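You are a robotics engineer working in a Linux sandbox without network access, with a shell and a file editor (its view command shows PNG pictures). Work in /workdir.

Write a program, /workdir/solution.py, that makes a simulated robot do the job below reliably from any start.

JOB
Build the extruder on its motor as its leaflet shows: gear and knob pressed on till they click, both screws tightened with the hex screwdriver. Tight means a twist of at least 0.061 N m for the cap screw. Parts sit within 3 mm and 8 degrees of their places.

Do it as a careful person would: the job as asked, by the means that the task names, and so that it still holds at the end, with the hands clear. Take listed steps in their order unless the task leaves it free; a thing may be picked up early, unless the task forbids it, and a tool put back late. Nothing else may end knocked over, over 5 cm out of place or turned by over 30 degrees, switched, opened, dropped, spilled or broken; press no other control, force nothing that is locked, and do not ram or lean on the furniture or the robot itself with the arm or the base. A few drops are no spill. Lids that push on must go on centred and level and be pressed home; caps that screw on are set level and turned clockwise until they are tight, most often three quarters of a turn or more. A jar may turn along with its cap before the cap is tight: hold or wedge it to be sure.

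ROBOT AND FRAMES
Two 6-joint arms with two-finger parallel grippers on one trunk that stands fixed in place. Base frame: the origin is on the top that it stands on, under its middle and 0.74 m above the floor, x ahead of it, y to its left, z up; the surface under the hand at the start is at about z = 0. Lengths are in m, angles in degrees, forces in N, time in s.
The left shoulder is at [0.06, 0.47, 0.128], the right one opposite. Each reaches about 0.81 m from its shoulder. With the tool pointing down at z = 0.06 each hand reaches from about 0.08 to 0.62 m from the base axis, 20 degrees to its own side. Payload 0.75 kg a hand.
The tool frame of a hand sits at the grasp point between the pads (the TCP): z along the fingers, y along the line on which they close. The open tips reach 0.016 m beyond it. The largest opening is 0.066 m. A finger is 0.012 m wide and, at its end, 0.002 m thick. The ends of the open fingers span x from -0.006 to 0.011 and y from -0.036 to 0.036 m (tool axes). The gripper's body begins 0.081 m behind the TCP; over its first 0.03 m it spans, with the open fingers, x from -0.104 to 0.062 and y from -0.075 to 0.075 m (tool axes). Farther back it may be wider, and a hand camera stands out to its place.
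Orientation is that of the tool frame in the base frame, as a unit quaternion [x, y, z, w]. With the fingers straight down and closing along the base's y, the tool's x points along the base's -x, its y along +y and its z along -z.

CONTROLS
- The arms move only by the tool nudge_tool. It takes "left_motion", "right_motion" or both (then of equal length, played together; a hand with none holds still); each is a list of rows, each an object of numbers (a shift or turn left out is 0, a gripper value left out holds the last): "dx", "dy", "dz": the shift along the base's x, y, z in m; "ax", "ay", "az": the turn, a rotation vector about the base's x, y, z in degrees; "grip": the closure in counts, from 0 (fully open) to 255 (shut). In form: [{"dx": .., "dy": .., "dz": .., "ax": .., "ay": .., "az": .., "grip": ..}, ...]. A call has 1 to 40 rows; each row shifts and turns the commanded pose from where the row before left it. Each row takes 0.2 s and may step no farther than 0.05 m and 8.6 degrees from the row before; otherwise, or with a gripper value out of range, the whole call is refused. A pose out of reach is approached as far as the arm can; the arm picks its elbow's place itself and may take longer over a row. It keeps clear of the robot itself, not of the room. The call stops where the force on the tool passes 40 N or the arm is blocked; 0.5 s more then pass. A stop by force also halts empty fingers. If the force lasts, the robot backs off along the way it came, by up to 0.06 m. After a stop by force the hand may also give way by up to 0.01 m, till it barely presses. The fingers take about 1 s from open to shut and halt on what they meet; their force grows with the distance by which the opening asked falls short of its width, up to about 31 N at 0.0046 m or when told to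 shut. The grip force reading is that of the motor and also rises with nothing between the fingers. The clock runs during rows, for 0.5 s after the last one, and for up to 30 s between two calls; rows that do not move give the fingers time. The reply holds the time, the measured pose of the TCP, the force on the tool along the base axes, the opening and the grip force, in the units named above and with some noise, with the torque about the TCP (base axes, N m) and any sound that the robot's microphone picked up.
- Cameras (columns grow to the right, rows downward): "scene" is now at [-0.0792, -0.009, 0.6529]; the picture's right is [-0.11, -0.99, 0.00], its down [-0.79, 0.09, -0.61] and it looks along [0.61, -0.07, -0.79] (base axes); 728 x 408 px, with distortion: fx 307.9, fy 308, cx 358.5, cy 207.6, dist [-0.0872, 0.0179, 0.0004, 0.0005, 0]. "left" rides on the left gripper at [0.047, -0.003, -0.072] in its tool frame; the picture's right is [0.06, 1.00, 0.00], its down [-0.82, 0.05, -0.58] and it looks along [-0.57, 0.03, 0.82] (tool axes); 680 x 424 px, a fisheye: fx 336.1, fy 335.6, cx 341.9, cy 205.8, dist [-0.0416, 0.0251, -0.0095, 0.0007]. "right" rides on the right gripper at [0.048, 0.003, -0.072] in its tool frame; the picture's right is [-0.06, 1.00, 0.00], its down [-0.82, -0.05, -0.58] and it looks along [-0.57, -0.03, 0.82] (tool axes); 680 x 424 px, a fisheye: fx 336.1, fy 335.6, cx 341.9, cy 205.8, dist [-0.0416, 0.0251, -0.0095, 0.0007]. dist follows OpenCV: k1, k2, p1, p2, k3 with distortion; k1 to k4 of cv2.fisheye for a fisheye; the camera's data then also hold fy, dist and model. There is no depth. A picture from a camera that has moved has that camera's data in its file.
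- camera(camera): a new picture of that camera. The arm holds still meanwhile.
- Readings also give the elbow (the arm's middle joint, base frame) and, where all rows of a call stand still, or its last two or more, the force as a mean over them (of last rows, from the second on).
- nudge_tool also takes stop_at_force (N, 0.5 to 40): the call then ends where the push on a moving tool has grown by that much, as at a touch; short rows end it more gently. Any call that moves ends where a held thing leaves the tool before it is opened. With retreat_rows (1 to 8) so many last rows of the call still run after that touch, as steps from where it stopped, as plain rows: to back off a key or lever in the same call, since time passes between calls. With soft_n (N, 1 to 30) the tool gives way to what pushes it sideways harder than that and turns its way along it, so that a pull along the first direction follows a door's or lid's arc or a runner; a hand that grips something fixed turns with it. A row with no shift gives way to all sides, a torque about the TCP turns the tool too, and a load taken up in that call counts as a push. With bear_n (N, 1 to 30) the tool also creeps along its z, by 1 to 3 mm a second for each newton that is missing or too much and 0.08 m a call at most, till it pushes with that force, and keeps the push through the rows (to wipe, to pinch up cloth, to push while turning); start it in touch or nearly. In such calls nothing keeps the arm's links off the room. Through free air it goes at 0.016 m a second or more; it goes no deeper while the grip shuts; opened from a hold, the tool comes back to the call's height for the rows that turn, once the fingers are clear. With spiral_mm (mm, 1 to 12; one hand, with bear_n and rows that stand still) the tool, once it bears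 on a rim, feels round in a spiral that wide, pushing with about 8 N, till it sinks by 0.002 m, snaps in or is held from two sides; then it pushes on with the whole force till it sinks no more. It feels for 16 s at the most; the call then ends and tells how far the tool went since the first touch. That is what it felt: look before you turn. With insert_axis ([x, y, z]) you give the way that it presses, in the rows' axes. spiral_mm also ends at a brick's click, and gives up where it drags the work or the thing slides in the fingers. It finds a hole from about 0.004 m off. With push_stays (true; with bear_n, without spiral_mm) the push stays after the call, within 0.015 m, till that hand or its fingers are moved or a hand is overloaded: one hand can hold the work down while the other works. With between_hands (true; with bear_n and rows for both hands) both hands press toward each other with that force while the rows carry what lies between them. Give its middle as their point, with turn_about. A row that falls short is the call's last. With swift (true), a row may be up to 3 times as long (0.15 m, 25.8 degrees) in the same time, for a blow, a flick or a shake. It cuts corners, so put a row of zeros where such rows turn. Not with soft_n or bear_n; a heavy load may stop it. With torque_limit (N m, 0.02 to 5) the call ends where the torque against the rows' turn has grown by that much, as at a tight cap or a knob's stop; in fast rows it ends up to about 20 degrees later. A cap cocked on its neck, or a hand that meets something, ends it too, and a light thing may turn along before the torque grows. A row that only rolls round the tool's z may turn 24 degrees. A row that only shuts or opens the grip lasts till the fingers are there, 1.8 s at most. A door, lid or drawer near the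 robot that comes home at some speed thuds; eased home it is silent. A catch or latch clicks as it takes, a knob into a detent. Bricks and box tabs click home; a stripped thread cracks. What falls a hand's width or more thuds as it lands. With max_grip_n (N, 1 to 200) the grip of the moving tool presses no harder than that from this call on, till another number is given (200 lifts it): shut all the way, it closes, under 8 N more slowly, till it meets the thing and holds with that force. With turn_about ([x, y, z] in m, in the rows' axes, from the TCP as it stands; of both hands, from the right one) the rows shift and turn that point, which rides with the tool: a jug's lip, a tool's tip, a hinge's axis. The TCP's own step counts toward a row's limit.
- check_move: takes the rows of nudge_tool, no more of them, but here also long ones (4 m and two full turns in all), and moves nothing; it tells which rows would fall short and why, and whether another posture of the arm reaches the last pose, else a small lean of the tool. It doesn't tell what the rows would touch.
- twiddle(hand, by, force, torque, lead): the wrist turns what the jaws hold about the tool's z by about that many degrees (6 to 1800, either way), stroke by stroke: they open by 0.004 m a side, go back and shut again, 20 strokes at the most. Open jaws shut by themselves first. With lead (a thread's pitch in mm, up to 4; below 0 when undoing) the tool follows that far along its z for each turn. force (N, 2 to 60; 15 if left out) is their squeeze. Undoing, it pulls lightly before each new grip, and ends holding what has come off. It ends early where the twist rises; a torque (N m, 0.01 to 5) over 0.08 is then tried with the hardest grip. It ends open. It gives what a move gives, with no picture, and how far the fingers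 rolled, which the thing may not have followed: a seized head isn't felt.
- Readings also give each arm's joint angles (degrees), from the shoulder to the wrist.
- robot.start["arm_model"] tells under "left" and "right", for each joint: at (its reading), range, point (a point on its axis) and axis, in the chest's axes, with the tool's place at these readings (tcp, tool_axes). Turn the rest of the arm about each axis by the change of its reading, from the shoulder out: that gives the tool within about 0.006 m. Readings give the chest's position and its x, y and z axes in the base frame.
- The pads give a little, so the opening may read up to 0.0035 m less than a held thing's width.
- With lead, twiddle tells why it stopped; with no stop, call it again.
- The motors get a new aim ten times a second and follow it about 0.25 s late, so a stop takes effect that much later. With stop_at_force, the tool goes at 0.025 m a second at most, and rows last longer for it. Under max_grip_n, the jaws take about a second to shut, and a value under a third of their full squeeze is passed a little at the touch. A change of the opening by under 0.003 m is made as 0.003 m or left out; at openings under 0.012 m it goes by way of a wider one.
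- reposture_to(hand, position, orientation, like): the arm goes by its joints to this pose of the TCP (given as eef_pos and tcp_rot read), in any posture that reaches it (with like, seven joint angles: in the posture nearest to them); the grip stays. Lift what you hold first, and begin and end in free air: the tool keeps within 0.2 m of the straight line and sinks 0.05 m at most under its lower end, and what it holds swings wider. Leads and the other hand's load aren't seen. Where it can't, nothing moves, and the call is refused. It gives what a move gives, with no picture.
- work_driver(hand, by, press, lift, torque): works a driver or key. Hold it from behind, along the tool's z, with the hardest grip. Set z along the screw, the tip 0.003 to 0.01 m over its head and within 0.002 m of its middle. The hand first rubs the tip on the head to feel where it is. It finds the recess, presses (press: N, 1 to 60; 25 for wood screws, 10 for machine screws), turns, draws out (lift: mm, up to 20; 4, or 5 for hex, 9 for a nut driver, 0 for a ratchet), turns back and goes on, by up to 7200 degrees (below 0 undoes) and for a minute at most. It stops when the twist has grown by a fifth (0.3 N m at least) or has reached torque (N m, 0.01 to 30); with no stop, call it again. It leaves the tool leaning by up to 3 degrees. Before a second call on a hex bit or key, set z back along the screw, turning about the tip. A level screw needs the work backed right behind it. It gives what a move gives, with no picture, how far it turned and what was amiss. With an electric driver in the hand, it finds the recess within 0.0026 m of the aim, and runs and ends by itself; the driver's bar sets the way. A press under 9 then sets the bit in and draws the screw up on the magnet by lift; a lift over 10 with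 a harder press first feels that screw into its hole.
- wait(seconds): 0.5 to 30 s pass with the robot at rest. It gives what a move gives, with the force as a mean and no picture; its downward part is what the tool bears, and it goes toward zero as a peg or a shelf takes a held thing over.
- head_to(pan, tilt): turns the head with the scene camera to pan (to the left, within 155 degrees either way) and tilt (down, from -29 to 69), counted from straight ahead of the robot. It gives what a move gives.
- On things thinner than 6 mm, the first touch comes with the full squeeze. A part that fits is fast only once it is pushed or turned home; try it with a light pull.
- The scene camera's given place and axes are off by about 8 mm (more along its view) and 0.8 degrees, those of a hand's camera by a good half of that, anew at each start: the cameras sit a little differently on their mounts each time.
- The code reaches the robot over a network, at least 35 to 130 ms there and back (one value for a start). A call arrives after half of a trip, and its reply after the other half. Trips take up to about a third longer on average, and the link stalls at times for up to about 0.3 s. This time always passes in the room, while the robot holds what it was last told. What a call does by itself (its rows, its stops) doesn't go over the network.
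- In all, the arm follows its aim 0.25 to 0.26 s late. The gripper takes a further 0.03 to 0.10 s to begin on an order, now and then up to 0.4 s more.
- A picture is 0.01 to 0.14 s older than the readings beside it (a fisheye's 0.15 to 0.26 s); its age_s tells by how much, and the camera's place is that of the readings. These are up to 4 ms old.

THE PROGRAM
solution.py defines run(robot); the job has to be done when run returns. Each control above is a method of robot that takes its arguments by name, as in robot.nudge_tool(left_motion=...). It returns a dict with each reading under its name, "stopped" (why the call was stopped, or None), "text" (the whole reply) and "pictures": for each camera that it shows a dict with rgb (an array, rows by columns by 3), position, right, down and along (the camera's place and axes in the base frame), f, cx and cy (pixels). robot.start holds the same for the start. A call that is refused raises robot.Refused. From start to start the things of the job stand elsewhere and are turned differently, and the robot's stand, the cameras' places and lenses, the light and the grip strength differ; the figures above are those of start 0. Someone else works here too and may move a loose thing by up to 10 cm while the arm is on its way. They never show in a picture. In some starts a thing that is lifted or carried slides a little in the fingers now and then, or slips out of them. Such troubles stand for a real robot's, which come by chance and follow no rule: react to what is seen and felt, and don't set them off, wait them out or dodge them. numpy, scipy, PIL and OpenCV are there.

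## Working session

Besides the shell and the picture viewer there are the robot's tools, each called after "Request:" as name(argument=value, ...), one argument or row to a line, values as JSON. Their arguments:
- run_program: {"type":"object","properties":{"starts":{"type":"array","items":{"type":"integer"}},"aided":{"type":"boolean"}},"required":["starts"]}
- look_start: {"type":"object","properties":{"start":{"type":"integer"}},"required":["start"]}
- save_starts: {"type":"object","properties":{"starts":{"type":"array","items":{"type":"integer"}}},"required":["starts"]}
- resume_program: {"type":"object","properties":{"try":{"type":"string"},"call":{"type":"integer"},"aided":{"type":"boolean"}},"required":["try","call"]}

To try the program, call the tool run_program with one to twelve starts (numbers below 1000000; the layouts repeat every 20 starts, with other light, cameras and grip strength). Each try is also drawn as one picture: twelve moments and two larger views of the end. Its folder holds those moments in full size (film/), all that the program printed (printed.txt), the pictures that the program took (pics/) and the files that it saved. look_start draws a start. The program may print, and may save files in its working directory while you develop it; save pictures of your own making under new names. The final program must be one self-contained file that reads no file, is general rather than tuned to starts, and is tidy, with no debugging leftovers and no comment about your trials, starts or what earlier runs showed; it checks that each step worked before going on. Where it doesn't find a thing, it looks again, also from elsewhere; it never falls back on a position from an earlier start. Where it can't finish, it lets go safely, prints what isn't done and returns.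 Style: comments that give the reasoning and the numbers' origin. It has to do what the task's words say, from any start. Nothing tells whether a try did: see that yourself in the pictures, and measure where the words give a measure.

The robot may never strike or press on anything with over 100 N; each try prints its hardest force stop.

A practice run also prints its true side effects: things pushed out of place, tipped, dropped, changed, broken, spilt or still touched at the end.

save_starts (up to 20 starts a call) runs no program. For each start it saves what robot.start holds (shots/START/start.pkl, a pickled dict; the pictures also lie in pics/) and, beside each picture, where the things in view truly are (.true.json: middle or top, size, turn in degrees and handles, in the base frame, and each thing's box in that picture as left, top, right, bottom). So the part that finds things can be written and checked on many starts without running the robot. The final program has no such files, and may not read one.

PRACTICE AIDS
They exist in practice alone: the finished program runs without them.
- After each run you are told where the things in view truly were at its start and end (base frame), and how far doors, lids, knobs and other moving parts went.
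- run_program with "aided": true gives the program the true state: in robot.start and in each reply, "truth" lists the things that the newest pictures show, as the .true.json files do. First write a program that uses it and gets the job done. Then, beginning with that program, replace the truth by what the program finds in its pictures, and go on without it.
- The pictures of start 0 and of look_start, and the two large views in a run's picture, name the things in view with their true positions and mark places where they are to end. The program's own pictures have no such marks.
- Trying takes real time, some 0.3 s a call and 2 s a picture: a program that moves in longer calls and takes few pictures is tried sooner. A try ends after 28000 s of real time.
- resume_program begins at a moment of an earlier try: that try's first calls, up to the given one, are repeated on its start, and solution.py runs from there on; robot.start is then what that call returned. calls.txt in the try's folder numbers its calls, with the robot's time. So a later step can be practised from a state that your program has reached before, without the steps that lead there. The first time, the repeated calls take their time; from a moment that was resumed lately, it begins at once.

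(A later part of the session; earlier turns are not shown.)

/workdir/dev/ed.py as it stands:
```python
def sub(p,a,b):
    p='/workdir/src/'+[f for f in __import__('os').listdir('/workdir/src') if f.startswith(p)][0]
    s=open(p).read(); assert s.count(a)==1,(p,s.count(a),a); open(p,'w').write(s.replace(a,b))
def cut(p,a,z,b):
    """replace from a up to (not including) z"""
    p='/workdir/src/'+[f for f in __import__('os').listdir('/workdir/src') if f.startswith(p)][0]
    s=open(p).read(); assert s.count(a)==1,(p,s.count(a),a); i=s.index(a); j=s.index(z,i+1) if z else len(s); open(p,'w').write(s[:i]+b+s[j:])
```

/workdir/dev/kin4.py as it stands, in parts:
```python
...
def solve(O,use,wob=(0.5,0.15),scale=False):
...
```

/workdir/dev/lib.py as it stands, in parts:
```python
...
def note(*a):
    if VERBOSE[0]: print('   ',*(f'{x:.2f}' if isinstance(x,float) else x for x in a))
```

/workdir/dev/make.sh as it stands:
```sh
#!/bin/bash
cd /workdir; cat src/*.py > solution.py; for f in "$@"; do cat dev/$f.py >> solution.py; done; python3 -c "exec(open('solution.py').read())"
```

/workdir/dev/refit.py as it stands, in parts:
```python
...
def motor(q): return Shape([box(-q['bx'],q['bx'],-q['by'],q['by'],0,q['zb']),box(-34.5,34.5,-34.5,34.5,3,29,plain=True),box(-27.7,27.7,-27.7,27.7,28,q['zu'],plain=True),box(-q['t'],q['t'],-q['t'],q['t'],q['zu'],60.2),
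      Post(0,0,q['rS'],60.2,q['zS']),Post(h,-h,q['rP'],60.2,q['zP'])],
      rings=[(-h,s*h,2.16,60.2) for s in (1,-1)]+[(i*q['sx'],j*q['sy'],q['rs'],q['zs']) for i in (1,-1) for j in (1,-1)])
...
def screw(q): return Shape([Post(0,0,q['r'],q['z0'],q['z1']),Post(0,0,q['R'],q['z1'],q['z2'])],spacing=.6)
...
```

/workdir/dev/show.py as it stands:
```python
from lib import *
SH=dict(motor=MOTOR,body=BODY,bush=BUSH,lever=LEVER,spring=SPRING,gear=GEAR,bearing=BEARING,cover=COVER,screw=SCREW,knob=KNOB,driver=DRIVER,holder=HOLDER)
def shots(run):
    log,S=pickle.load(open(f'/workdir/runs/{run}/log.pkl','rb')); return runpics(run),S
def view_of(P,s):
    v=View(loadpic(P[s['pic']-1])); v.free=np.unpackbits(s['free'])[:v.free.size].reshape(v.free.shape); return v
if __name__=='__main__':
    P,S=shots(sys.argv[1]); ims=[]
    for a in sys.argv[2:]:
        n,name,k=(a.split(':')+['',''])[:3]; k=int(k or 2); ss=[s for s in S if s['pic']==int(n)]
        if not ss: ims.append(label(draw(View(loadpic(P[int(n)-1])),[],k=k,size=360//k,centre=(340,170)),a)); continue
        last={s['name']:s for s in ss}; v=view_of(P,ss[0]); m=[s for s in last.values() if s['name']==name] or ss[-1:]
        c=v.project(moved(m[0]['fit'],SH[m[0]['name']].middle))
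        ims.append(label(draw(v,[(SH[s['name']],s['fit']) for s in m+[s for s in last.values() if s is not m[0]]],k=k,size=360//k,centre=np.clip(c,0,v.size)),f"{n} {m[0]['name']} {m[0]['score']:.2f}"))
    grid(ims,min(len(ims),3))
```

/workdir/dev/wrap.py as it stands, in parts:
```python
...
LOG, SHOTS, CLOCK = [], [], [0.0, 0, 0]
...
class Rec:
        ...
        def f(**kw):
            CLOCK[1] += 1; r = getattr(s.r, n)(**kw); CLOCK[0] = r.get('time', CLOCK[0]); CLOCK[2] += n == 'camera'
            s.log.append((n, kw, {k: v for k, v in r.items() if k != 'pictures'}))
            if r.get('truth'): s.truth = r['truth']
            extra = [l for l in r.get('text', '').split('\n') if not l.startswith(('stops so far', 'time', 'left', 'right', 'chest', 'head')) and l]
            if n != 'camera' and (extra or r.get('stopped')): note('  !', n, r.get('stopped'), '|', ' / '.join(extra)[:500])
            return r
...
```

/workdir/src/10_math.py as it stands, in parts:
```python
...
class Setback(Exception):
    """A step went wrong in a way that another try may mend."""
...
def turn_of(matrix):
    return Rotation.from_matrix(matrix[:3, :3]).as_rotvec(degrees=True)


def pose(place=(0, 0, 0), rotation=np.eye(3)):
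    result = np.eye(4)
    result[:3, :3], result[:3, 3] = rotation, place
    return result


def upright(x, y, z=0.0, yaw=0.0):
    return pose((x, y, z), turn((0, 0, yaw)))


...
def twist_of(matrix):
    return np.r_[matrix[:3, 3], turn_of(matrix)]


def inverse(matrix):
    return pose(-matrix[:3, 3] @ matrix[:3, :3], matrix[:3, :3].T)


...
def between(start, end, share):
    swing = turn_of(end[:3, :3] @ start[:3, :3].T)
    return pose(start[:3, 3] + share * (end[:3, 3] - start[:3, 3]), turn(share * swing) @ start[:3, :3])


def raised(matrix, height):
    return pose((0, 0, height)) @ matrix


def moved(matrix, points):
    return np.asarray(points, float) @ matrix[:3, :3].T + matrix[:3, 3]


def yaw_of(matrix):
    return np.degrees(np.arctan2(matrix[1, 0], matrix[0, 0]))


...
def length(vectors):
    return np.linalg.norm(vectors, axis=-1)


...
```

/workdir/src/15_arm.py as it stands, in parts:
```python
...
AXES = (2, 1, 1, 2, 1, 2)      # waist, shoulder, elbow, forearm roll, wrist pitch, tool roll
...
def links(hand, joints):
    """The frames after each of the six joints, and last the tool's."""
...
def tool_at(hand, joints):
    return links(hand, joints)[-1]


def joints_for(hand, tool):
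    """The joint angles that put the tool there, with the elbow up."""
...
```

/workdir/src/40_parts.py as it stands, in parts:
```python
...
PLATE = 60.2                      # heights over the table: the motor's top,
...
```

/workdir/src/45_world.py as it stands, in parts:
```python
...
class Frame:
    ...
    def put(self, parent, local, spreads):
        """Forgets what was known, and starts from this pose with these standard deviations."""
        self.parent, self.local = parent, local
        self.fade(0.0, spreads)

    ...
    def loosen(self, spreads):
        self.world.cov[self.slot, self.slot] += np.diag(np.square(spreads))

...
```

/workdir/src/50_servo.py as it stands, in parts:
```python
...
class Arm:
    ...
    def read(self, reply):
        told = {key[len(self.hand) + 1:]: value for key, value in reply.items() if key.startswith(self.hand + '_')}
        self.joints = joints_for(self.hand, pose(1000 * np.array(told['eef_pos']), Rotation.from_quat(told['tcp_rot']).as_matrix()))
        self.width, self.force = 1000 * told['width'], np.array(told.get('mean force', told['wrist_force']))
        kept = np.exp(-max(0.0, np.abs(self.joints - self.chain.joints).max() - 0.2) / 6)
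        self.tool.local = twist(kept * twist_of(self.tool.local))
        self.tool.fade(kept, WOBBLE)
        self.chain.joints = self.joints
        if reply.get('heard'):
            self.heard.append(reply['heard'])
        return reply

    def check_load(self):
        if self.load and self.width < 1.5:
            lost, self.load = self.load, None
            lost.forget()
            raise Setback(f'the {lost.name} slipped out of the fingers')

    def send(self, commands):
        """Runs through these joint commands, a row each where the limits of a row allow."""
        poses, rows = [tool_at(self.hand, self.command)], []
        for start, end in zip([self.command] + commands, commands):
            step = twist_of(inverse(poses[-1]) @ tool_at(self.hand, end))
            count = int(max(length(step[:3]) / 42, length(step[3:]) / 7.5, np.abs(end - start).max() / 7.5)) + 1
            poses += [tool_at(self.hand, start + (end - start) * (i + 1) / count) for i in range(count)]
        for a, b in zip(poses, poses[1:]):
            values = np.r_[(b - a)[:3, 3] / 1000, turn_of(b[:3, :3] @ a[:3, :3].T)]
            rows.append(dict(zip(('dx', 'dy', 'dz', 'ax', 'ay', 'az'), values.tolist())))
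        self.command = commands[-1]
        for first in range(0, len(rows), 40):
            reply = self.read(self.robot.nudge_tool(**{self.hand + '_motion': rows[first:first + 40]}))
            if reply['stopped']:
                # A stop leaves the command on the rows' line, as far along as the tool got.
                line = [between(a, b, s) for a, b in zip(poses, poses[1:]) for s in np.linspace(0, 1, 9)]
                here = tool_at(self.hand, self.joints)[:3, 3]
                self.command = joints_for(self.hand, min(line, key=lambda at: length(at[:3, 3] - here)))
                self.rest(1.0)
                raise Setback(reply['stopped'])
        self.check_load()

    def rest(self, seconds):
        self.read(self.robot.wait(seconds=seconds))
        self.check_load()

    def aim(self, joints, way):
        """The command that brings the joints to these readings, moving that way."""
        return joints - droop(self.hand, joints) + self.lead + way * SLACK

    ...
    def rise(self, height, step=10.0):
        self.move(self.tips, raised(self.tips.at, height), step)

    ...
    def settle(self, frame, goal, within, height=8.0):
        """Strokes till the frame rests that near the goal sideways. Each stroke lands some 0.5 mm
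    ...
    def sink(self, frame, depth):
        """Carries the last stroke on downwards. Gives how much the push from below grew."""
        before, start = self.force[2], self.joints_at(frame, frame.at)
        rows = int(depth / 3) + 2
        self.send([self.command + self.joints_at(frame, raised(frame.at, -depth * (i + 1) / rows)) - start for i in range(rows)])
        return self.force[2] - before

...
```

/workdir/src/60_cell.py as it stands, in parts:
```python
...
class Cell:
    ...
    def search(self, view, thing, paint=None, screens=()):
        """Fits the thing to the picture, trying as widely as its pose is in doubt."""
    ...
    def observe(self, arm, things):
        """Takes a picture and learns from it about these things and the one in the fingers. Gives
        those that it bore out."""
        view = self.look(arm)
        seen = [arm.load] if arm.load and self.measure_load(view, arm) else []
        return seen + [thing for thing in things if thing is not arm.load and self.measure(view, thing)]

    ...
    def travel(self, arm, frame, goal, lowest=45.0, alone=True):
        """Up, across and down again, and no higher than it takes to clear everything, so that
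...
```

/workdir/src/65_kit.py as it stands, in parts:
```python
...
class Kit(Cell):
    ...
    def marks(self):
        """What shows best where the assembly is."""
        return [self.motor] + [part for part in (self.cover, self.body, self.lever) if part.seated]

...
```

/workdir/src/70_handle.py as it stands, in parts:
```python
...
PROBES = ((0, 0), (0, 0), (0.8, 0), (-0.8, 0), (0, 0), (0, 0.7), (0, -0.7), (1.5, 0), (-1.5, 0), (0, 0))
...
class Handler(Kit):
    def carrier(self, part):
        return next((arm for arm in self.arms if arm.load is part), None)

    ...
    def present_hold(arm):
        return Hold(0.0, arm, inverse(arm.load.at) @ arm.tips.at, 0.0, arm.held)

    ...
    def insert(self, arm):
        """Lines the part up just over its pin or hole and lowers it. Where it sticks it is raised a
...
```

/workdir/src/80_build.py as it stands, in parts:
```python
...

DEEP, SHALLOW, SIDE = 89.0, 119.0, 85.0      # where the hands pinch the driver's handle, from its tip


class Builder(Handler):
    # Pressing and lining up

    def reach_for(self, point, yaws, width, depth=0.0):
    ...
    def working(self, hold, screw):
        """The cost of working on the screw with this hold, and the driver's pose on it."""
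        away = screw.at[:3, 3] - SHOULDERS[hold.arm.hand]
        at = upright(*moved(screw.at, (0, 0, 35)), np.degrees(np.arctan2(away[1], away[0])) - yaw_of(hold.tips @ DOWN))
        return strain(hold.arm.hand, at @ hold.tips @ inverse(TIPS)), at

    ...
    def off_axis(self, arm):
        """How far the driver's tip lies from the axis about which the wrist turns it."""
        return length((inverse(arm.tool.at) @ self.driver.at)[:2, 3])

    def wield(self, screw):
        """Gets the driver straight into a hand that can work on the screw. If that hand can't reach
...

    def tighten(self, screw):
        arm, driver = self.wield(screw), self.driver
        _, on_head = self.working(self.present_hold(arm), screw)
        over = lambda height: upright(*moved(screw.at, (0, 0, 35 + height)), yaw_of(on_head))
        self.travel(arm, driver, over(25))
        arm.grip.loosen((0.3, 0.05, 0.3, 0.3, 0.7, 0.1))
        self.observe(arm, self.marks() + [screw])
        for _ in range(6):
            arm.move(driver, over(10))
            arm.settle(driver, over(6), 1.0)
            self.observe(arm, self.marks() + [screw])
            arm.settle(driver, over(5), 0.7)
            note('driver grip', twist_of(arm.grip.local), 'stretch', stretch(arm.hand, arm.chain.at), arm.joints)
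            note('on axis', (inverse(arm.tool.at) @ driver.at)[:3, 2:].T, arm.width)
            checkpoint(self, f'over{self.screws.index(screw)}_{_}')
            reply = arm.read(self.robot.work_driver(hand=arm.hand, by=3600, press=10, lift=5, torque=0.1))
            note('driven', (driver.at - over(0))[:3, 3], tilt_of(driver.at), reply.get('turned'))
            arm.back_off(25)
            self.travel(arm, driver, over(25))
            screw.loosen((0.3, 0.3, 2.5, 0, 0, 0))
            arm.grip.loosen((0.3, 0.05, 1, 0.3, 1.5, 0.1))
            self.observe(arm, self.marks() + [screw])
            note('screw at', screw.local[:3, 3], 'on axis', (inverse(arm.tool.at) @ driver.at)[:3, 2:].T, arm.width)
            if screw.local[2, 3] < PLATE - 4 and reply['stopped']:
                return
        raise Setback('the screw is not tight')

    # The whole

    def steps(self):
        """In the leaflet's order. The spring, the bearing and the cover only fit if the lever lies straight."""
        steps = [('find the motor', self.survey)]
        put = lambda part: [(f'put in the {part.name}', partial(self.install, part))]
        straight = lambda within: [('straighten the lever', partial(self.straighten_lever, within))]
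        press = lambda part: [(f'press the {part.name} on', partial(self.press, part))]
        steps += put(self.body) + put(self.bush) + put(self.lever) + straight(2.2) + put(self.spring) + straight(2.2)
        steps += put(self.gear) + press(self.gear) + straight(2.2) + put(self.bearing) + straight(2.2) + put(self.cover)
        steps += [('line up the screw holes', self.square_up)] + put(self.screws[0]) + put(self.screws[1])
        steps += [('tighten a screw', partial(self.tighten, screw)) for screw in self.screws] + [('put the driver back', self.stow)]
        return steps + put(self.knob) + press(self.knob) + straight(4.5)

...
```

```bash
cd /workdir; python3 - <<'E'
import sys; sys.path.insert(0,'dev')
from ed import *
cut('50',"    def send(self, commands):","    def rest(self",'''    def send(self, commands, turning=7.5, **limits):
        """Runs through these joint commands, a row each where the limits of a row allow."""
        poses, rows = [tool_at(self.hand, self.command)], []
        for start, end in zip([self.command] + commands, commands):
            step = twist_of(inverse(poses[-1]) @ tool_at(self.hand, end))
            count = int(max(length(step[:3]) / 42, length(step[3:]) / turning, np.abs(end - start).max() / turning)) + 1
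            poses += [tool_at(self.hand, start + (end - start) * (i + 1) / count) for i in range(count)]
        for a, b in zip(poses, poses[1:]):
            values = np.r_[(b - a)[:3, 3] / 1000, turn_of(b[:3, :3] @ a[:3, :3].T)]
            rows.append(dict(zip(('dx', 'dy', 'dz', 'ax', 'ay', 'az'), values.tolist())))
        self.command = commands[-1]
        for first in range(0, len(rows), 40):
            reply = self.read(self.robot.nudge_tool(**{self.hand + '_motion': rows[first:first + 40]}, **limits))
            if reply['stopped']:
                # A stop leaves the command on the rows' line, as far along as the tool got.
                line = [between(a, b, s) for a, b in zip(poses, poses[1:]) for s in np.linspace(0, 1, 9)]
                here = inverse(tool_at(self.hand, self.joints))
                self.command = joints_for(self.hand, min(line, key=lambda at: length(twist_of(here @ at))))
                self.rest(1.0)
                raise Setback(reply['stopped'])
        self.check_load()

    def roll(self, angle, turning=23.0, **limits):
        """Turns the wrist alone, by so much a row."""
        self.send([self.command + (0, 0, 0, 0, 0, angle)], turning, **limits)

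    def anchor(self):
        """Makes the robot's command the one that is kept here. Only then does a roll leave the other joints still."""
        at = tool_at(self.hand, self.command)
        self.read(self.robot.reposture_to(hand=self.hand, position=(at[:3, 3] / 1000).tolist(), like=np.insert(self.joints, 2, 0).tolist(),
                                          orientation=Rotation.from_matrix(at[:3, :3]).as_quat().tolist()))

''')
sub('50',"""        self.width, self.force = 1000 * told['width'], np.array(told.get('mean force', told['wrist_force']))
""","""        self.width, self.force = 1000 * told['width'], np.array(told.get('mean force', told['wrist_force']))
        self.torque = told['moment'][2]
""")
E
cat > dev/h1.py <<'E'
def HOOK(b):
    arm=b.carrier(b.driver); screw=b.screws[0]; driver=b.driver
    driver.local=driver.local@pose((0,0,1.3))
    off=lambda:(driver.at-b.motor.at@screw.seat)[:3,3]-(0,0,35)
    yaw0=yaw_of(driver.at)+arm.joints[5]+145
    over=lambda h:upright(*moved(b.motor.at@screw.seat,(0,0,35+h)),yaw0)
    def mean(n=5):
        T=[]
        for i in range(n): arm.read(b.robot.head_to(pan=0,tilt=66) if 0 else b.robot.wait(seconds=0.5)); T.append(arm.torque)
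        return np.mean(T)
    top=-0.5; done=False; low=0
    arm.rise(12,4); t0=CLOCK[0]; arm.anchor(); print('anchor',CLOCK[0]-t0)
    def slopes():
        tip=driver.at[:3,3]
        return np.array([np.radians(np.cross(f[:3,a],tip-f[:3,3])) for f,a in zip(links(arm.hand,arm.joints),AXES)]).T
    for t in range(20):
        t0=CLOCK[0]; arm.roll(-145-arm.command[5])
        if t%3==0:
            arm.grip.loosen((0.2,0.03,0.2,0.1,0.5,0.1)); b.observe(arm,b.marks())
            print('  axis',(inverse(arm.tool.at)@driver.at)[:3,3])
        arm.settle(driver,over(top+1.8),0.45,5); P=[off()]
        arm.sink(driver,off()[2]-top+8); P.append(off()); fixed=np.zeros(2); rest=0
        try:
            while arm.command[5]<162 and length(off()[:2])<3.2:
                low=min(low,off()[2]); speed=12 if low>-4.4 else 5
                if off()[2]<top-1.0:
                    rest=163-arm.command[5]; arm.roll(rest,speed,torque_limit=0.06)
                else:
                    more=np.clip(fixed-0.6*off()[:2],-2,2)-fixed; fixed+=more
                    d=np.zeros(6); d[[0,4]]=np.linalg.solve(slopes()[:2,[0,4]],more); d[5]=min(20,163-arm.command[5])
                    arm.send([arm.command+d],min(speed,7.5),torque_limit=0.06)
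                P.append(off())
        except Setback as e:
            print(e,'M',mean(),arm.joints[5],arm.command[5],off()); done=True
        P=np.array(P)
        print(t,f'{CLOCK[0]-t0:.0f}s top {top:.1f} z',' '.join(f'{z:.1f}' for z in P[:,2]),'| r',' '.join(f'{10*r:.0f}' for r in length(P[:,:2])),'rest',round(rest))
        if done: break
        if rest: top=0.5*(top+P[-2,2]+1.8)-0.68*rest/360
        arm.rise(15,5)
    for i in range(16):
        arm.roll(3,2); print(f'{arm.joints[5]:.1f} {mean(3):.3f} z {off()[2]:.1f}',arm.heard,end=' | ')
        if arm.heard or arm.command[5]>168: break
E
dev/make.sh wrap state h1
```

```text
(no output)
```

Request:
resume_program(
  try="020_start6",
  call=607,
)

```text
start 6: the program ran to its end; ended at 1175 s after 143 calls; force stops 0; side effects: ex driver is still touched; picture: runs/030_start6/film.png
truly, at the start (base frame, m): extruder body middle [0.271, 0.151, 0.011], turned -93.0 degrees; pivot bush middle [0.21, -0.183, 0.008], turned -41.0 degrees; tension lever middle [0.137, 0.203, 0.007], turned 122.0 degrees; idler bearing middle [0.363, -0.08, 0.004], turned -64.0 degrees; extruder cover middle [0.468, 0.233, 0.007], turned 152.0 degrees; pressure spring middle [0.379, 0.034, 0.005], turned -168.0 degrees; cap screw middle [0.345, -0.15, 0.022], turned 90.0 degrees; cap screw middle [0.345, -0.184, 0.022], turned 90.0 degrees; drive gear middle [0.238, 0.009, 0.007], turned 7.0 degrees; feed knob middle [0.181, -0.059, 0.007], turned -99.0 degrees; hex screwdriver middle [0.343, -0.231, 0.076], turned -90.0 degrees; extruder leaflet middle [0.538, -0.104, 0.133], turned -92.0 degrees; spring rest middle [0.245, -0.22, 0.003], turned -90.0 degrees; spent cartridge middle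 [0.292, 0.385, 0.028], turned -78.0 degrees; new cartridge middle [0.261, 0.483, 0.028], turned -155.0 degrees; fan hood middle [0.39, 0.48, 0.02], turned -96.0 degrees
truly, at the end (base frame, m): extruder body middle [0.29, 0.02, 0.071], turned -89.0 degrees; tension lever middle [0.303, 0.024, 0.073], turned -88.0 degrees; idler bearing middle [0.291, -0.002, 0.075], turned 0.0 degrees; extruder cover middle [0.291, 0.019, 0.089], turned -90.0 degrees; pressure spring middle [0.294, 0.041, 0.071], turned -89.0 degrees; cap screw middle [0.266, -0.003, 0.073], turned 15.0 degrees; cap screw middle [0.267, 0.043, 0.077], turned -125.0 degrees; feed knob middle [0.181, -0.059, 0.007], turned -99.0 degrees; hex screwdriver middle [0.266, -0.004, 0.159], turned 31.0 degrees; spring rest middle [0.245, -0.22, 0.003], turned -90.0 degrees; extruder leaflet middle [0.538, -0.104, 0.133], turned -92.0 degrees; spent cartridge middle [0.292, 0.385, 0.028], turned -78.0 degrees; new cartridge middle [0.261, 0.483, 0.028], turned -155.0 degrees; fan hood middle [0.39, 0.48, 0.02], turned -96.0 degrees; filter tub middle [0.28, 0.64, 0.033], turned -90.0 degrees
anchor 0.8999999999999773
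  axis [ 0.51 -0.36 88.28]
0 20s top -0.5 z 0.7 -3.3 -3.2 | r 2 6 19 rest 308
1 24s top -1.6 z 0.0 -1.5 -3.7 -3.8 | r 3 12 14 13 rest 288
2 16s top -2.3 z -0.8 -4.3 -4.4 | r 3 14 11 rest 307
  axis [ 0.81 -0.03 88.19]
3 26s top -3.0 z -1.9 -4.8 -5.0 | r 3 8 6 rest 308
4 31s top -3.6 z -0.6 -5.7 -5.5 | r 3 6 8 rest 308
5 33s top -4.3 z -2.2 -6.1 -6.6 | r 4 5 13 rest 308
  axis [ 3.18  0.34 88.2 ]
stopped in row 4 (right hand): the torque grew by the amount asked; the commanded pose is now the measured one M -0.003999999999999999 -131.72147454474268 -131.98503619880023 [-0.29  0.38 -6.14]
6 17s top -4.9 z -1.9 -6.5 | r 2 6 rest 308
-129.6 0.050 z -6.0 [] | -126.5 0.067 z -6.1 [] | -123.7 0.087 z -6.1 [] | -120.7 0.107 z -6.2 [] | -118.2 0.110 z -6.1 [] | -114.9 0.150 z -6.2 [] | -112.1 0.147 z -6.2 [] | -109.2 0.197 z -6.2 [] | -106.5 0.213 z -6.2 [] | -103.4 0.210 z -6.2 [] | -100.7 0.227 z -6.3 [] | -97.8 0.240 z -6.3 [] | -95.0 0.247 z -6.3 [] | -91.9 0.283 z -6.3 [] | -89.2 0.303 z -6.3 [] | -86.3 0.360 z -6.2 [] | sim 1175 s, 750 calls, 3 pictures, cpu 2 s
```

```bash
cd /workdir; python3 - <<'E'
import sys; sys.path.insert(0,'dev')
from ed import *
cut('80',"    def tighten(self, screw):","    # The whole",'''    def tighten(self, screw):
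        """Drives the screw stroke by stroke: the wrist turns back with the bit clear of the head, sets it
        in and turns it as far as it can. The robot's own work_driver leans these soft arms off the head."""
        arm, misses = self.wield(screw), 0
        self.travel(arm, self.driver, raised(self.working(self.present_hold(arm), screw)[1], 30))
        arm.anchor()
        self.observe(arm, self.marks() + [screw])
        for _ in range(30):
            arm.roll(FIRST_ROLL - arm.command[5])
            arm.grip.loosen((0.2, 0.03, 0.2, 0.1, 1.0, 0.1))
            if self.driver not in self.observe(arm, self.marks() + [screw]) or self.off_axis(arm) > 5:
                raise Setback('the driver has turned in the fingers')
            aside = 0.7 * arm.tool.at[:3, :2] @ PROBES[misses % len(PROBES)]
            arm.settle(self.driver, upright(*moved(screw.at, (0, 0, 36.5)) + aside, yaw_of(self.driver.at)), 0.45, 5)
            # A command 8 mm below the head presses with some 10 N.
            arm.sink(self.driver, self.bit_from(screw)[2] + 8)
            if self.feel_for_recess(arm, screw):
                tight = self.drive(arm, screw)
            else:
                tight, misses = False, misses + 1
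            note('stroke', _, 'miss', misses, 'axis', self.off_axis(arm), 'bit', self.bit_from(screw), 'z', screw.local[2, 3] - PLATE)
            arm.rise(15 + 25 * tight, 5)
            if tight:
                return
        raise Setback('the screw does not get tight')

    def bit_from(self, screw):
        """Where the driver's tip is from the middle of the screw's head."""
        return self.driver.at[:3, 3] - moved(screw.at, (0, 0, 35))

    def feel_for_recess(self, arm, screw):
        """Turns the bit on the head and keeps it over the middle, till it has dropped in."""
        shifted = np.zeros(2)
        while self.bit_from(screw)[2] > -RECESS + 1.1:
            if arm.command[5] > LAST_ROLL - 40 or length(self.bit_from(screw)[:2]) > 3.2:
                return False
            shift = np.clip(shifted - 0.6 * self.bit_from(screw)[:2], -2, 2) - shifted
            arm.send([arm.command + arm.sideways(self.driver, shift) + (0, 0, 0, 0, 0, 20)])
            shifted += shift
            note('  feel', self.bit_from(screw), arm.torque)
        return length(self.bit_from(screw)[:2]) < 3.2

    def drive(self, arm, screw):
        """Turns the screw, with the bit in it, to the end of the wrist's range. Gives whether it is tight."""
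        start, sunk = arm.joints[5], self.bit_from(screw)[2] + RECESS
        # With the wrist's axis over the screw, a driver that has turned between the pads comes straight again.
        axis = moved(arm.tool.at, (0, 0, (inverse(arm.tool.at) @ self.driver.at)[2, 3])) - screw.at[:3, 3]
        note('  in at', start, self.bit_from(screw), 'axis', axis[:2])
        if length(axis[:2]) > 1.5:
            arm.send([arm.command + arm.sideways(self.driver, -0.7 * axis[:2])])
        tight = False
        try:
            arm.roll(LAST_ROLL - arm.command[5], 12, torque_limit=0.06)
        except Setback as stop:
            if 'torque' not in str(stop):
                raise
            while not tight and arm.command[5] < LAST_ROLL:
                arm.roll(5, 2.6)
                tight = arm.torque > TIGHT - 0.03 and arm.mean_torque() > TIGHT
                note('  twist', arm.joints[5], arm.torque, tight)
            # The twist would hold the bit fast in the recess.
            arm.roll(-4)
        height = screw.local[2, 3] + sunk / 2 - PITCH * (arm.joints[5] - start) / 360
        screw.put(self.motor, pose((*screw.seat[:2, 3], np.clip(height, PLATE - TRAVEL - 0.5, PLATE))), (0.15, 0.15, 0.4, 0.2, 0.2, 0))
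        if tight and height > PLATE - TRAVEL / 2:
            raise Setback('the screw binds before its head is down')
        return tight

''')
sub('80',"DEEP, SHALLOW, SIDE = 89.0, 119.0, 85.0      # where the hands pinch the driver's handle, from its tip\n",
"""DEEP, SHALLOW, SIDE = 89.0, 119.0, 85.0      # where the hands pinch the driver's handle, from its tip
RECESS, PITCH, TRAVEL = 2.7, 0.68, 4.2      # how deep the pressed bit sinks into a head, the thread's pitch, a screw's way down
# The wrist's stroke: five faces of the hexagon and its backlash, so that the bit fits again after turning back.
FIRST_ROLL, LAST_ROLL = -145.0, 163.0
TIGHT = 0.14      # N m: the 0.061 asked for, the wrist's friction of 0.02, and a margin for the reading's noise
""")
sub('50',"    def aim(self, joints, way):",'''    def mean_torque(self):
        """The twist about the vertical; one reading of it scatters by 0.02 N m."""
        return np.mean([self.read(self.robot.wait(seconds=0.5))[self.hand + '_moment'][2] for _ in range(4)])

    def sideways(self, frame, shift):
        """The change of command for a small level shift. It uses waist and wrist alone, as the
        shoulder's friction would swallow it and turn it into a change of height."""
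        frames, change = links(self.hand, self.joints), np.zeros(6)
        slopes = [np.radians(np.cross(frames[i][:3, AXES[i]], (frame.at - frames[i])[:3, 3]))[:2] for i in (0, 4)]
        change[[0, 4]] = np.linalg.solve(np.transpose(slopes), shift)
        return change

    def aim(self, joints, way):''')
E
grep -n "STEP\|SETBACK\|SLID\|UNFIN" runs/020_start3/log.txt | cut -c1-150
```

```text
2:[  0 t0 p0] STEP 0 find the motor
49:[ 38 t66 p9] STEP 1 put in the body
77:[ 98 t162 p18] STEP 2 put in the bush
93:[123 t200 p24] SLID bush [-1.64 -0.12 -0.67  0.33  3.29 -0.14] 0.74
113:[150 t242 p27] STEP 3 put in the lever
123:[174 t279 p32] SETBACK put in the lever the lever slipped out of the fingers
125:[176 t282 p32] SETBACK put in the lever stopped in row 1 (left hand): the held thing left the tool; the commanded pose is now the measured one
156:[231 t367 p41] STEP 4 straighten the lever
169:[246 t389 p43] STEP 5 put in the spring
183:[270 t422 p49] SLID spring [-1.29  0.01  3.38 -0.    1.29 -0.1 ] 0.64
214:[303 t471 p53] STEP 6 straighten the lever
216:[303 t471 p53] STEP 7 put in the gear
250:[359 t552 p62] STEP 8 press the gear on
261:[375 t575 p63] STEP 9 straighten the lever
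263:[375 t575 p63] STEP 10 put in the bearing
297:[421 t649 p72] STEP 11 straighten the lever
310:[437 t679 p74] STEP 12 put in the cover
345:[482 t747 p83] STEP 13 line up the screw holes
360:[503 t784 p85] STEP 14 put in the screw
401:[557 t872 p94] STEP 15 put in the screw
536:[732 t1136 p120] SETBACK put in the screw the screw does not go in
619:[832 t1276 p134] STEP 16 tighten a screw
638:[860 t1360 p140] SLID driver [-0.17  0.06  1.05  0.25 -3.29  0.67] 0.66
642:[870 t1378 p142] SETBACK tighten a screw the driver is not where it was
680:[992 t1581 p150] SETBACK tighten a screw row 1 steps farther than a row can; nothing moved
686:[1004 t1600 p152] SETBACK tighten a screw row 1 steps farther than a row can; nothing moved
692:[1014 t1621 p154] SETBACK tighten a screw the driver is not where it was
711:[1044 t1711 p160] SLID driver [ 1.71 -0.03 -1.13  0.73  2.95  1.56] 0.42
713:[1044 t1711 p160] SLID driver [-1.29  0.15  0.7   0.09  3.1   0.93] 0.63
715:[1048 t1749 p161] SETBACK tighten a screw the driver is not where it was
718:[1055 t1762 p162] SETBACK tighten a screw row 1 steps farther than a row can; nothing moved
719:[1056 t1762 p162] SETBACK tighten a screw row 1 steps farther than a row can; nothing moved
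720:[1056 t1762 p162] UNFINISHED could not tighten a screw
```

```bash
cd /workdir; for r in 0 3 5 6; do python3 - $r <<'E'
import re,sys,collections
T=collections.Counter();N=collections.Counter();M=collections.Counter()
for l in open(f'runs/020_start{sys.argv[1]}/log.txt'):
    m=re.search(r'see (\w+) .* ([\d.]+)s$',l)
    if m: T[m[1]]+=float(m[2]);N[m[1]]+=1;M[m[1]]=max(M[m[1]],float(m[2]))
print(sys.argv[1],{k:(round(v),N[k],M[k]) for k,v in T.most_common(7)}, round(sum(T.values())))
E
tail -1 runs/020_start$r/printed.txt; done
```

```text
0 {'driver': (439, 76, 45.6), 'body': (11, 69, 5.0), 'lever': (8, 52, 4.8), 'motor': (8, 61, 1.0), 'cover': (5, 35, 3.6), 'holder': (3, 25, 0.4), 'screw': (2, 42, 0.4)} 479
sim 1819 s, 918 calls, 174 pictures, cpu 503 s
3 {'driver': (198, 37, 75.6), 'motor': (11, 68, 1.0), 'body': (9, 62, 5.5), 'lever': (8, 60, 2.2), 'cover': (6, 36, 3.4), 'screw': (5, 58, 0.3), 'holder': (3, 34, 0.4)} 241
sim 1762 s, 1059 calls, 162 pictures, cpu 262 s
5 {'cover': (33, 44, 6.7), 'lever': (11, 38, 8.6), 'motor': (9, 53, 0.9), 'body': (9, 45, 5.8), 'holder': (3, 9, 0.4), 'spring': (1, 17, 0.1), 'bearing': (1, 16, 0.2)} 67
sim 1274 s, 818 calls, 151 pictures, cpu 92 s
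6 {'driver': (131, 49, 31.5), 'lever': (12, 52, 9.4), 'body': (11, 58, 7.7), 'motor': (10, 65, 0.9), 'cover': (7, 36, 4.4), 'holder': (4, 25, 0.4), 'screw': (1, 37, 0.3)} 177
sim 1368 s, 780 calls, 139 pictures, cpu 197 s
```

```bash
cd /workdir; sed -n '619,720p' runs/020_start3/log.txt | grep -v CHECKP | sed 's/  */ /g' | cut -c1-130 | grep -v "see holder\|see cover\|see body\|see lever\|see motor" | head -75; cat src/30_view.py | sed -n 60,235p
```

```text
[832 t1276 p134] STEP 16 tighten a screw
[836 t1281 p135] see driver 0.59 296 m 0.80 [-0.65 -0.17 0.59 1.51 -1.58 0.73] 0.3s
[836 t1281 p135] WIELD inf right
[840 t1288 p136] see driver 0.62 222 m 0.34 [ 0.27 0.31 -0.41 -0.15 0.99 -0.59] 0.0s
[844 t1296 p136] settled 3 [ 0.63 -0.1 -0.5 ]
[846 t1297 p137] see driver 0.68 268 m 0.33 [ 0.29 -0.04 -0.25 -0. 0.31 -0.21] 0.0s
[852 t1308 p138] see driver 0.73 183 m 0.73 [ 0.69 -0.33 -0.45 -0.07 0.11 -0.11] 0.1s
[853 t1310 p138] took driver [-0.55 -0.3 1.28 -0.1 0.09 0.08] width 23.40
[856 t1312 p139] see driver 0.71 242 m 0.00 [ 1.74 0.41 1.01 0.35 -0.79 0.24] 0.4s
[856 t1312 p139] see driver 0.71 242 m 0.00 [ 1.41 0.57 0.7 0.43 -0.62 0.27] 2.7s
[856 t1312 p139] see driver 0.71 242 m 0.00 [ 1.19 0.67 0.52 0.47 -0.5 0.27] 75.6s
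[856 t1312 p139] see driver 0.71 242 m 0.00 [ 1.41 0.57 0.7 0.43 -0.62 0.27] 2.7s
[856 t1312 p139] held [ -0.14 0.13 -12.17 -0.05 -0.39 -0.71] 23.40
[856 t1312 p139] MEET 9.42 [220. 120. 15. 0. 0. -80.] -111.72 -111.72
[860 t1360 p140] see driver 0.49 245 m 0.00 [-1.04 0.9 -1.6 -0.08 0.9 0.09] 0.1s
[860 t1360 p140] see driver 0.66 238 m 0.00 [-2.28 -3.42 -0.47 -2.86 1.78 -0.02] 1.0s
[860 t1360 p140] SLID driver [-0.17 0.06 1.05 0.25 -3.29 0.67] 0.66
[864 t1370 p141] see driver 0.35 169 m 0.28 [-3.02 4.92 -2.78 -0.88 -0.55 -0.13] 0.0s
[868 t1377 p141] settled 3 [ 0.54 -0.6 -0.13]
[870 t1378 p142] see driver 0.29 242 m 0.28 [-1.1 1.38 -0.67 -0.8 -0.45 -0.01] 0.0s
[870 t1378 p142] SETBACK tighten a screw the driver is not where it was
[877 t1404 p143] see driver 0.72 238 m 0.00 [ 2.51 -1.82 3.96 -0.71 -0.75 -0.09] 0.2s
[889 t1427 p143] settled 11 [ 0.99 -0.69 -0.15]
[891 t1428 p144] see driver 0.69 239 m 0.00 [ 1.25 -0.52 2.86 -0.11 -0.03 -0.01] 0.1s
[891 t1428 p144] grip [ -1.3 -0.04 -10.3 0.14 -4.96 -0. ] doubt [0.4 0.23 0.89 0.17 0.21 0.19]
[898 t1443 p144] settled 7 [-0.66 -0.18 -0.09]
[901 t1447 p144] lower 36.03 lag 4.42 push 6.49
[901 t1447 p144] lowered [-2.47 -1.17 37.04 0.31 -0.18 0.3 ]
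[905 t1451 p145] see driver 0.72 236 m 0.00 [-0.43 0.24 1.53 0.24 0.7 0. ] 0.2s
[905 t1451 p145] grip [ -1.08 -0. -10.48 0.16 -4.23 0.05] doubt [0.39 0.23 0.83 0.17 0.22 0.19]
[906 t1454 p145] settled 1 [ 0.51 -0.1 0.83]
[909 t1457 p145] lower 36.25 lag 3.71 push 5.10
[909 t1457 p145] lowered [-1.76 -1.24 37.25 0.32 -0.3 0.42]
[913 t1462 p146] see driver 0.72 238 m 0.00 [ 1.64 -0.8 1.94 -0.38 -0.59 -0.01] 0.2s
[913 t1462 p146] grip [ -0.84 0.02 -10.74 0.16 -4.96 0.05] doubt [0.39 0.23 0.78 0.17 0.23 0.19]
[921 t1478 p146] settled 8 [-0.17 -0.43 -0.42]
[934 t1495 p146] lower 7.27 lag 7.27 push 3.06
[934 t1495 p146] lowered [-1.99 0.46 8.27 2.54 -1.96 0.19]
[938 t1500 p147] see driver 0.71 241 m 0.00 [ 2.81 -0.1 1.49 0.03 -1.53 0.15] 0.2s
[938 t1500 p147] grip [ -0.75 0.06 -10.84 0.02 -5.98 -0.48] doubt [0.45 0.25 0.75 0.18 0.27 0.19]
[950 t1526 p147] settled 12 [ 0.27 0.56 -1.33]
[963 t1542 p147] lower 6.40 lag 6.40 push 1.54
[963 t1542 p147] lowered [-1.92 0.66 7.4 1.83 -1.88 -0.44]
[967 t1546 p148] see driver 0.72 217 m 0.00 [ 2.59 -1.52 1.95 -0.84 -1.29 0.11] 0.1s
[967 t1546 p148] grip [ -0.57 0.07 -11.03 0.11 -7.47 -0.46] doubt [0.59 0.31 0.72 0.22 0.37 0.19]
[978 t1567 p148] settled 11 [-0.54 -0.23 -1.09]
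[982 t1572 p148] lower 0.33 lag 1.92 push 1.52
[982 t1572 p148] lowered [-0.64 -0.18 1.33 0.12 -0.09 -0.05]
[987 t1578 p149] see driver 0.24 269 m 0.38 [ 0.72 1.15 -0.63 -0.98 0.54 0.03] 0.1s
[991 t1581 p150] see driver 0.20 236 m 0.23 [ 1.01 1.24 -0.65 -0.97 0.77 0.02] 0.0s
[992 t1581 p150] SETBACK tighten a screw row 1 steps farther than a row can; nothing moved
[998 t1594 p151] see driver 0.21 130 m 0.70 [-0.96 -0.39 0.16 0.22 -0.82 -0.01] 0.0s
[1003 t1600 p152] see driver 0.55 212 m 0.85 [-0.56 -0.85 2.2 1.38 -0.68 -0.04] 0.0s
[1003 t1600 p152] WIELD inf right
[1004 t1600 p152] SETBACK tighten a screw row 1 steps farther than a row can; nothing moved
[1010 t1614 p153] see driver 0.51 318 m 0.78 [-0.37 0.07 -3.35 0.45 -0.4 0.05] 0.0s
[1010 t1614 p153] WIELD inf right
[1014 t1621 p154] see driver 0.31 261 m 0.60 [-0.09 -0.02 0.15 0.77 -0.6 -0.03] 0.0s
[1014 t1621 p154] SETBACK tighten a screw the driver is not where it was
[1019 t1631 p155] see driver 0.52 311 m 0.80 [ 0.11 0.13 -0.8 0.33 -0.22 0.08] 0.0s
[1019 t1631 p155] WIELD inf right
[1023 t1638 p156] see driver 0.36 268 m 0.49 [-0.04 -0.11 0.7 0.63 -0.53 -0.02] 0.1s
[1027 t1645 p156] settled 3 [-0.6 -0.26 0.58]
[1029 t1646 p157] see driver 0.37 266 m 0.42 [ 0.06 0.03 0.37 0.48 -0.34 0. ] 0.1s
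[1036 t1659 p158] see driver 0.43 185 m 0.76 [ 0.75 0.71 -0.47 0.87 -0.18 0.04] 0.1s
[1037 t1661 p158] took driver [-0.17 0.11 0.76 0.09 0.12 0.3 ] width 23.40
[1040 t1664 p159] see driver 0.73 243 m 0.00 [ 2.6 0.87 1.36 0.62 -1.44 0.9 ] 0.4s
[1040 t1664 p159] see driver 0.73 242 m 0.00 [ 2.59 0.87 1.31 0.62 -1.45 0.9 ] 2.8s
[1040 t1664 p159] see driver 0.73 242 m 0.00 [ 2.71 0.83 1.44 0.6 -1.49 0.74] 73.1s
[1040 t1664 p159] see driver 0.73 242 m 0.00 [ 2.59 0.87 1.31 0.62 -1.45 0.9 ] 2.6s
[1040 t1664 p159] held [ 0. 0.15 -12.1 0.16 -0.8 -1.37] 23.40
[1040 t1664 p159] MEET 8.47 [220. 120. 15. 0. 0. -80.] -113.34 -113.34
[1044 t1711 p160] see driver 0.32 235 m 0.00 [-0.83 2.47 0.73 1.3 0.46 0.24] 0.2s
[1044 t1711 p160] see driver 0.42 236 m 0.00 [-1.03 4.58 2.47 3.36 0.61 0.05] 1.1s
[1044 t1711 p160] SLID driver [ 1.71 -0.03 -1.13 0.73 2.95 1.56] 0.42
        pixels = np.float32(pixels)
        return cv2.remap(self.smooth, pixels[..., 0], pixels[..., 1], cv2.INTER_CUBIC, borderMode=cv2.BORDER_REPLICATE)

    def tint(self):
        """The colours against the table's, as logarithms: red over green, blue over green, and
        brightness. The table is the commonest grey where the picture shows the work area; its
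        brightness may change smoothly across the picture."""
        if self._tint is None:
            red, green, blue = np.moveaxis(np.log(self.smooth + 5), -1, 0)
            tint = np.stack([red - green, blue - green, (red + green + blue) / 3], -1)
            u, v = np.meshgrid(*(np.linspace(-1, 1, n, dtype=np.float32) for n in self.size))
            terms = np.stack([u ** 0, u, v, u * u, u * v, v * v], -1)
            pixels = np.argwhere(self.free[::6, ::6]) * 6
            at = self.camera.at
            rays = self.rays(pixels[:, ::-1]) @ at[:3, :3].T
            hits = at[:3, 3] - rays * at[2, 3] / np.minimum(rays[:, 2:], -0.001)
            grey = length(tint[tuple(pixels.T)][:, :2]) < 0.2
            work = grey & (np.abs(hits[:, 0] - 270) < 230) & (np.abs(hits[:, 1]) < 480)
            pixels = tuple(pixels[work if work.sum() > 100 else grey].T)
            tint -= np.median(tint[pixels], axis=0)
            light = np.zeros(6)
            for spread in (0.15, 0.1, 0.07, 0.05):
                weighted = terms[pixels].T * np.exp(-0.5 * ((tint[pixels][:, 2] - terms[pixels] @ light) / spread) ** 2)
                light = np.linalg.solve(weighted @ terms[pixels] + 3 * np.eye(6), weighted @ tint[pixels][:, 2])
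            tint[..., 2] -= terms @ np.float32(light)
            self._tint = tint
        return self._tint

    def outline(self, shape, at, others=()):
        """The shape's edge points in view: in its own frame, as pixels, with the edges' normals, and
        with the room along the normal, either way, till halfway to the next parallel edge."""
        points, along, seen, fold = shape.edges(inverse(at)[:3, 3])
        for other, other_at in others:
            into = inverse(other_at)
            seen[seen] = ~other.hides(moved(into @ at, points[seen]), into[:3, 3], 0.7)
        pixels = self.project(moved(at, points))
        step = self.project(moved(at, points + 0.1 * along)) - pixels
        # An edge that points almost at the camera has no direction in the picture.
        seen &= self.shows(pixels) & (length(step) * length(moved(at, points)) > 0.025 * self.focal[0])
        points, pixels, fold = points[seen], pixels[seen], fold[seen]
        normals = unit(step[seen]) @ [[0, 1], [-1, 0]]
        near = cKDTree(pixels).query_pairs(8, output_type='ndarray')
        i, j = np.r_[near, near[:, ::-1]].T
        across = np.sum((pixels[j] - pixels[i]) * normals[i], 1)
        beside = ((np.abs(np.sum(normals[i] * normals[j], 1)) > 0.95) & (length(points[i] - points[j]) > 0.9)
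                  & (length(pixels[j] - pixels[i]) ** 2 - across ** 2 < 6) & (np.abs(across) > 0.4))
        room = np.tile([-99.0, 99.0], (len(points), 1))
        np.maximum.at(room[:, 0], i[beside & (across < 0)], across[beside & (across < 0)] / 2)
        np.minimum.at(room[:, 1], i[beside & (across > 0)], across[beside & (across > 0)] / 2)
        # A fold within two pixels of a parallel edge runs into it.
        keep = ~fold | (np.abs(room).min(1) > 1.0)
        return points[keep], pixels[keep], normals[keep], room[keep]

    def nearest_edges(self, pixels, normals, spread):
        """How far along each normal the likeliest edge lies, and a weight for how clear it is."""
        offsets = np.arange(-np.ceil(2.5 * spread) - 1.5, np.ceil(2.5 * spread) + 1.6, 0.5)
        line = pixels[:, None] + offsets[:, None] * normals[:, None]
        sideways = normals[:, None] @ [[0, 1], [-1, 0]]
        colours = (self.colours(line - sideways) + self.colours(line) + self.colours(line + sideways)) / 3
        slope = length(colours[:, 2:] - colours[:, :-2])
        # Steps count in relation to the brightness, so that dark things on dark count too.
        contrast = (slope / (length(colours[:, 1:-1]) + 70))[:, 1:-1]
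        left, middle, right = slope[:, :-2], slope[:, 1:-1], slope[:, 2:]
        peak = (middle >= left) & (middle > right) & self.shows(line[:, 2:-2])
        places = offsets[2:-2] + 0.25 * (right - left) / np.maximum(2 * middle - left - right, 1e-6)
        clear = peak * contrast ** 2 / (contrast ** 2 + 0.045 ** 2)
        best = np.arange(len(pixels)), np.argmax(clear * np.exp(-0.5 * (places / spread) ** 2), axis=1)
        return np.where(clear[best] > 0, places[best], 0.0), clear[best]

    def fit(self, shape, start, expected, prior, others, spreads):
        """Moves the pose from the start till the shape's edges lie on the picture's. The prior is the
        inverse covariance (shift and turn, in the shape's axes) of the expected pose."""
        at = start
        for spread in spreads:
            points, pixels, normals, room = self.outline(shape, at, others)
            if len(points) < 8:
                return Fit(at)
            found, clear = self.nearest_edges(pixels, normals, spread)
            own = (found > room[:, 0]) & (found < room[:, 1]) | (spread > 2)
            shifting = np.stack([np.sum((self.project(moved(at, points + 0.01 * axis)) - pixels) * normals, 1)
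                                 for axis in np.eye(3)], 1) / 0.01
            slopes = np.c_[shifting, np.radians(np.cross(points, shifting))]
            away, step = twist_of(inverse(expected) @ at), np.zeros(6)
            for _ in range(3):
                # Neighbouring points err together, so each counts as good to a pixel only.
                weight = own * clear / (1 + ((found - slopes @ step) / (0.6 * spread)) ** 2) ** 2
                information = slopes.T @ (slopes * weight[:, None])
                pull = slopes.T @ (weight * found)
                step = np.linalg.solve(information + prior, pull - prior @ away)
            at = at @ twist(step)
        support = clear * np.exp(-0.5 * ((found - slopes @ step) / 0.8) ** 2)
        return Fit(at, float(support.mean()), len(points), information, pull - information @ step)

    def direction_maps(self):
        """For eight directions, how clear an edge across that direction lies at each pixel."""
        if self._maps is None:
            across, down = (cv2.Sobel(self.smooth, cv2.CV_32F, i, 1 - i, scale=0.125) for i in (1, 0))
            xx, xy, yy = (np.einsum('ijk,ijk->ij', a, b) for a, b in ((across, across), (across, down), (down, down)))
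            energy = xx + yy + 1e-6
            contrast = energy / (np.sqrt(np.einsum('ijk,ijk->ij', self.smooth, self.smooth)) + 70) ** 2
            clear = contrast / (contrast + 0.045 ** 2) * self.free
            self._maps = []
            for angle in np.arange(8) * np.pi / 8:
                c, s = float(np.cos(angle)), float(np.sin(angle))
                share = (c * c * xx + 2 * c * s * xy + s * s * yy) / energy
                self._maps.append(cv2.GaussianBlur(np.float32(clear * share ** 4), (0, 0), 1.0))
        return self._maps

    def silhouette(self, shape, at):
        mask = np.zeros_like(self.free)
        for solid in shape.solids:
            pixels = np.clip(self.project(moved(at, solid.corners)), -2000, 2000)
            cv2.fillConvexPoly(mask, cv2.convexHull(np.int32(16 * pixels)), 1, shift=4)
        return mask

    def shifts(self, shape, at, reach, others, paint, count=2):
        """Slides the shape over the picture, up to reach pixels, and gives the poses at which its
        outline lies best on edges and its silhouette takes in most of the paint."""
        _, pixels, normals, _ = self.outline(shape, at, others)
        if len(pixels) < 8:
            return []
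        maps, total = self.direction_maps(), np.zeros((2 * reach + 1,) * 2, np.float32)
        kinds = np.round(np.arctan2(normals[:, 1], normals[:, 0]) * 8 / np.pi).astype(int) % 8
        every = max(1, len(pixels) // 150)
        for (u, v), kind in zip(np.round(pixels[::every]).astype(int), kinds[::every]):
            patch = maps[kind][max(v - reach, 0):v + reach + 1, max(u - reach, 0):u + reach + 1]
            top, left = max(reach - v, 0), max(reach - u, 0)
            total[top:top + patch.shape[0], left:left + patch.shape[1]] += patch
        total /= len(pixels[::every])
        if paint is not None:
            mask = self.silhouette(shape, at)
            u, v, width, height = cv2.boundingRect(mask)
            if width:
                around = np.pad(paint, reach)[v:v + height + 2 * reach, u:u + width + 2 * reach]
                total += cv2.matchTemplate(around, np.float32(mask[v:v + height, u:u + width]), cv2.TM_CCORR)
        middle, results = pixels.mean(0), []
        for _ in range(count):
            _, score, _, (u, v) = cv2.minMaxLoc(total)
            cv2.circle(total, (u, v), 5, -9, -1)
            before, after = self.rays([middle, middle + (u - reach, v - reach)])
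            swing = pose(rotation=turn(np.degrees(np.cross(before, after))))
            results.append((score, pose((swing @ at)[:3, 3], at[:3, :3])))
        return results

    def find(self, shape, starts, prior, reach, others=(), paint=None):
        """The best fit that any of the starting poses leads to."""
        leads = [(at, at) for at in starts]
        spreads = (2, 1.5, 1, 1)
        if reach > 3 or len(starts) > 1:
            found = [(score, at, start) for start in starts for score, at in self.shifts(shape, start, int(np.clip(reach, 6, 80)), others, paint)]
            leads = [lead[1:] for lead in sorted(found, key=lambda lead: -lead[0])[:3 + min(len(starts) // 2, 5)]]
            spreads = (3, 2.5) + spreads
        fits = [self.fit(shape, at, start, prior, others, spreads) for at, start in leads]
        for fit in fits * (paint is not None):
            fit.match = float(np.sum(paint * self.silhouette(shape, fit.at)))
        return max(fits, key=Fit.merit, default=Fit(starts[0]))


class Fit:
    """A fitted pose, the share of its edge points that the picture bears out, their number, and
    what the picture alone says: an inverse covariance and its pull on the pose. The match is 1
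    if the whole silhouette has the thing's colour, and -1 if none of it has."""

    def __init__(self, at, score=0.0, count=0, information=np.zeros((6, 6)), pull=np.zeros(6)):
        self.at, self.score, self.count, self.information, self.pull, self.match = at, score, count, information, pull, 0.0

    def merit(self):
        return self.score + self.match


def likeness(tint, colour):
    """From -1 to 1, how much each tint is of that colour, with 0 halfway from the table's."""
    colour = np.array(colour)
    share = tint @ colour / (colour @ colour)
    astray = length(tint[..., :2] - share[..., None] * colour[:2]) / (0.25 + 0.2 * np.abs(share) * length(colour[:2]))
    return np.float32(2 * np.clip(2 * share - 0.5, 0, 1) * np.exp(-astray ** 4) - 1)
```

```bash
cd /workdir/dev; python3 show.py 020_start3 139:driver:1 140:driver:1 141:driver:1 142:driver:1 149:driver:1 160:driver:1
```

```text
(no output)
```

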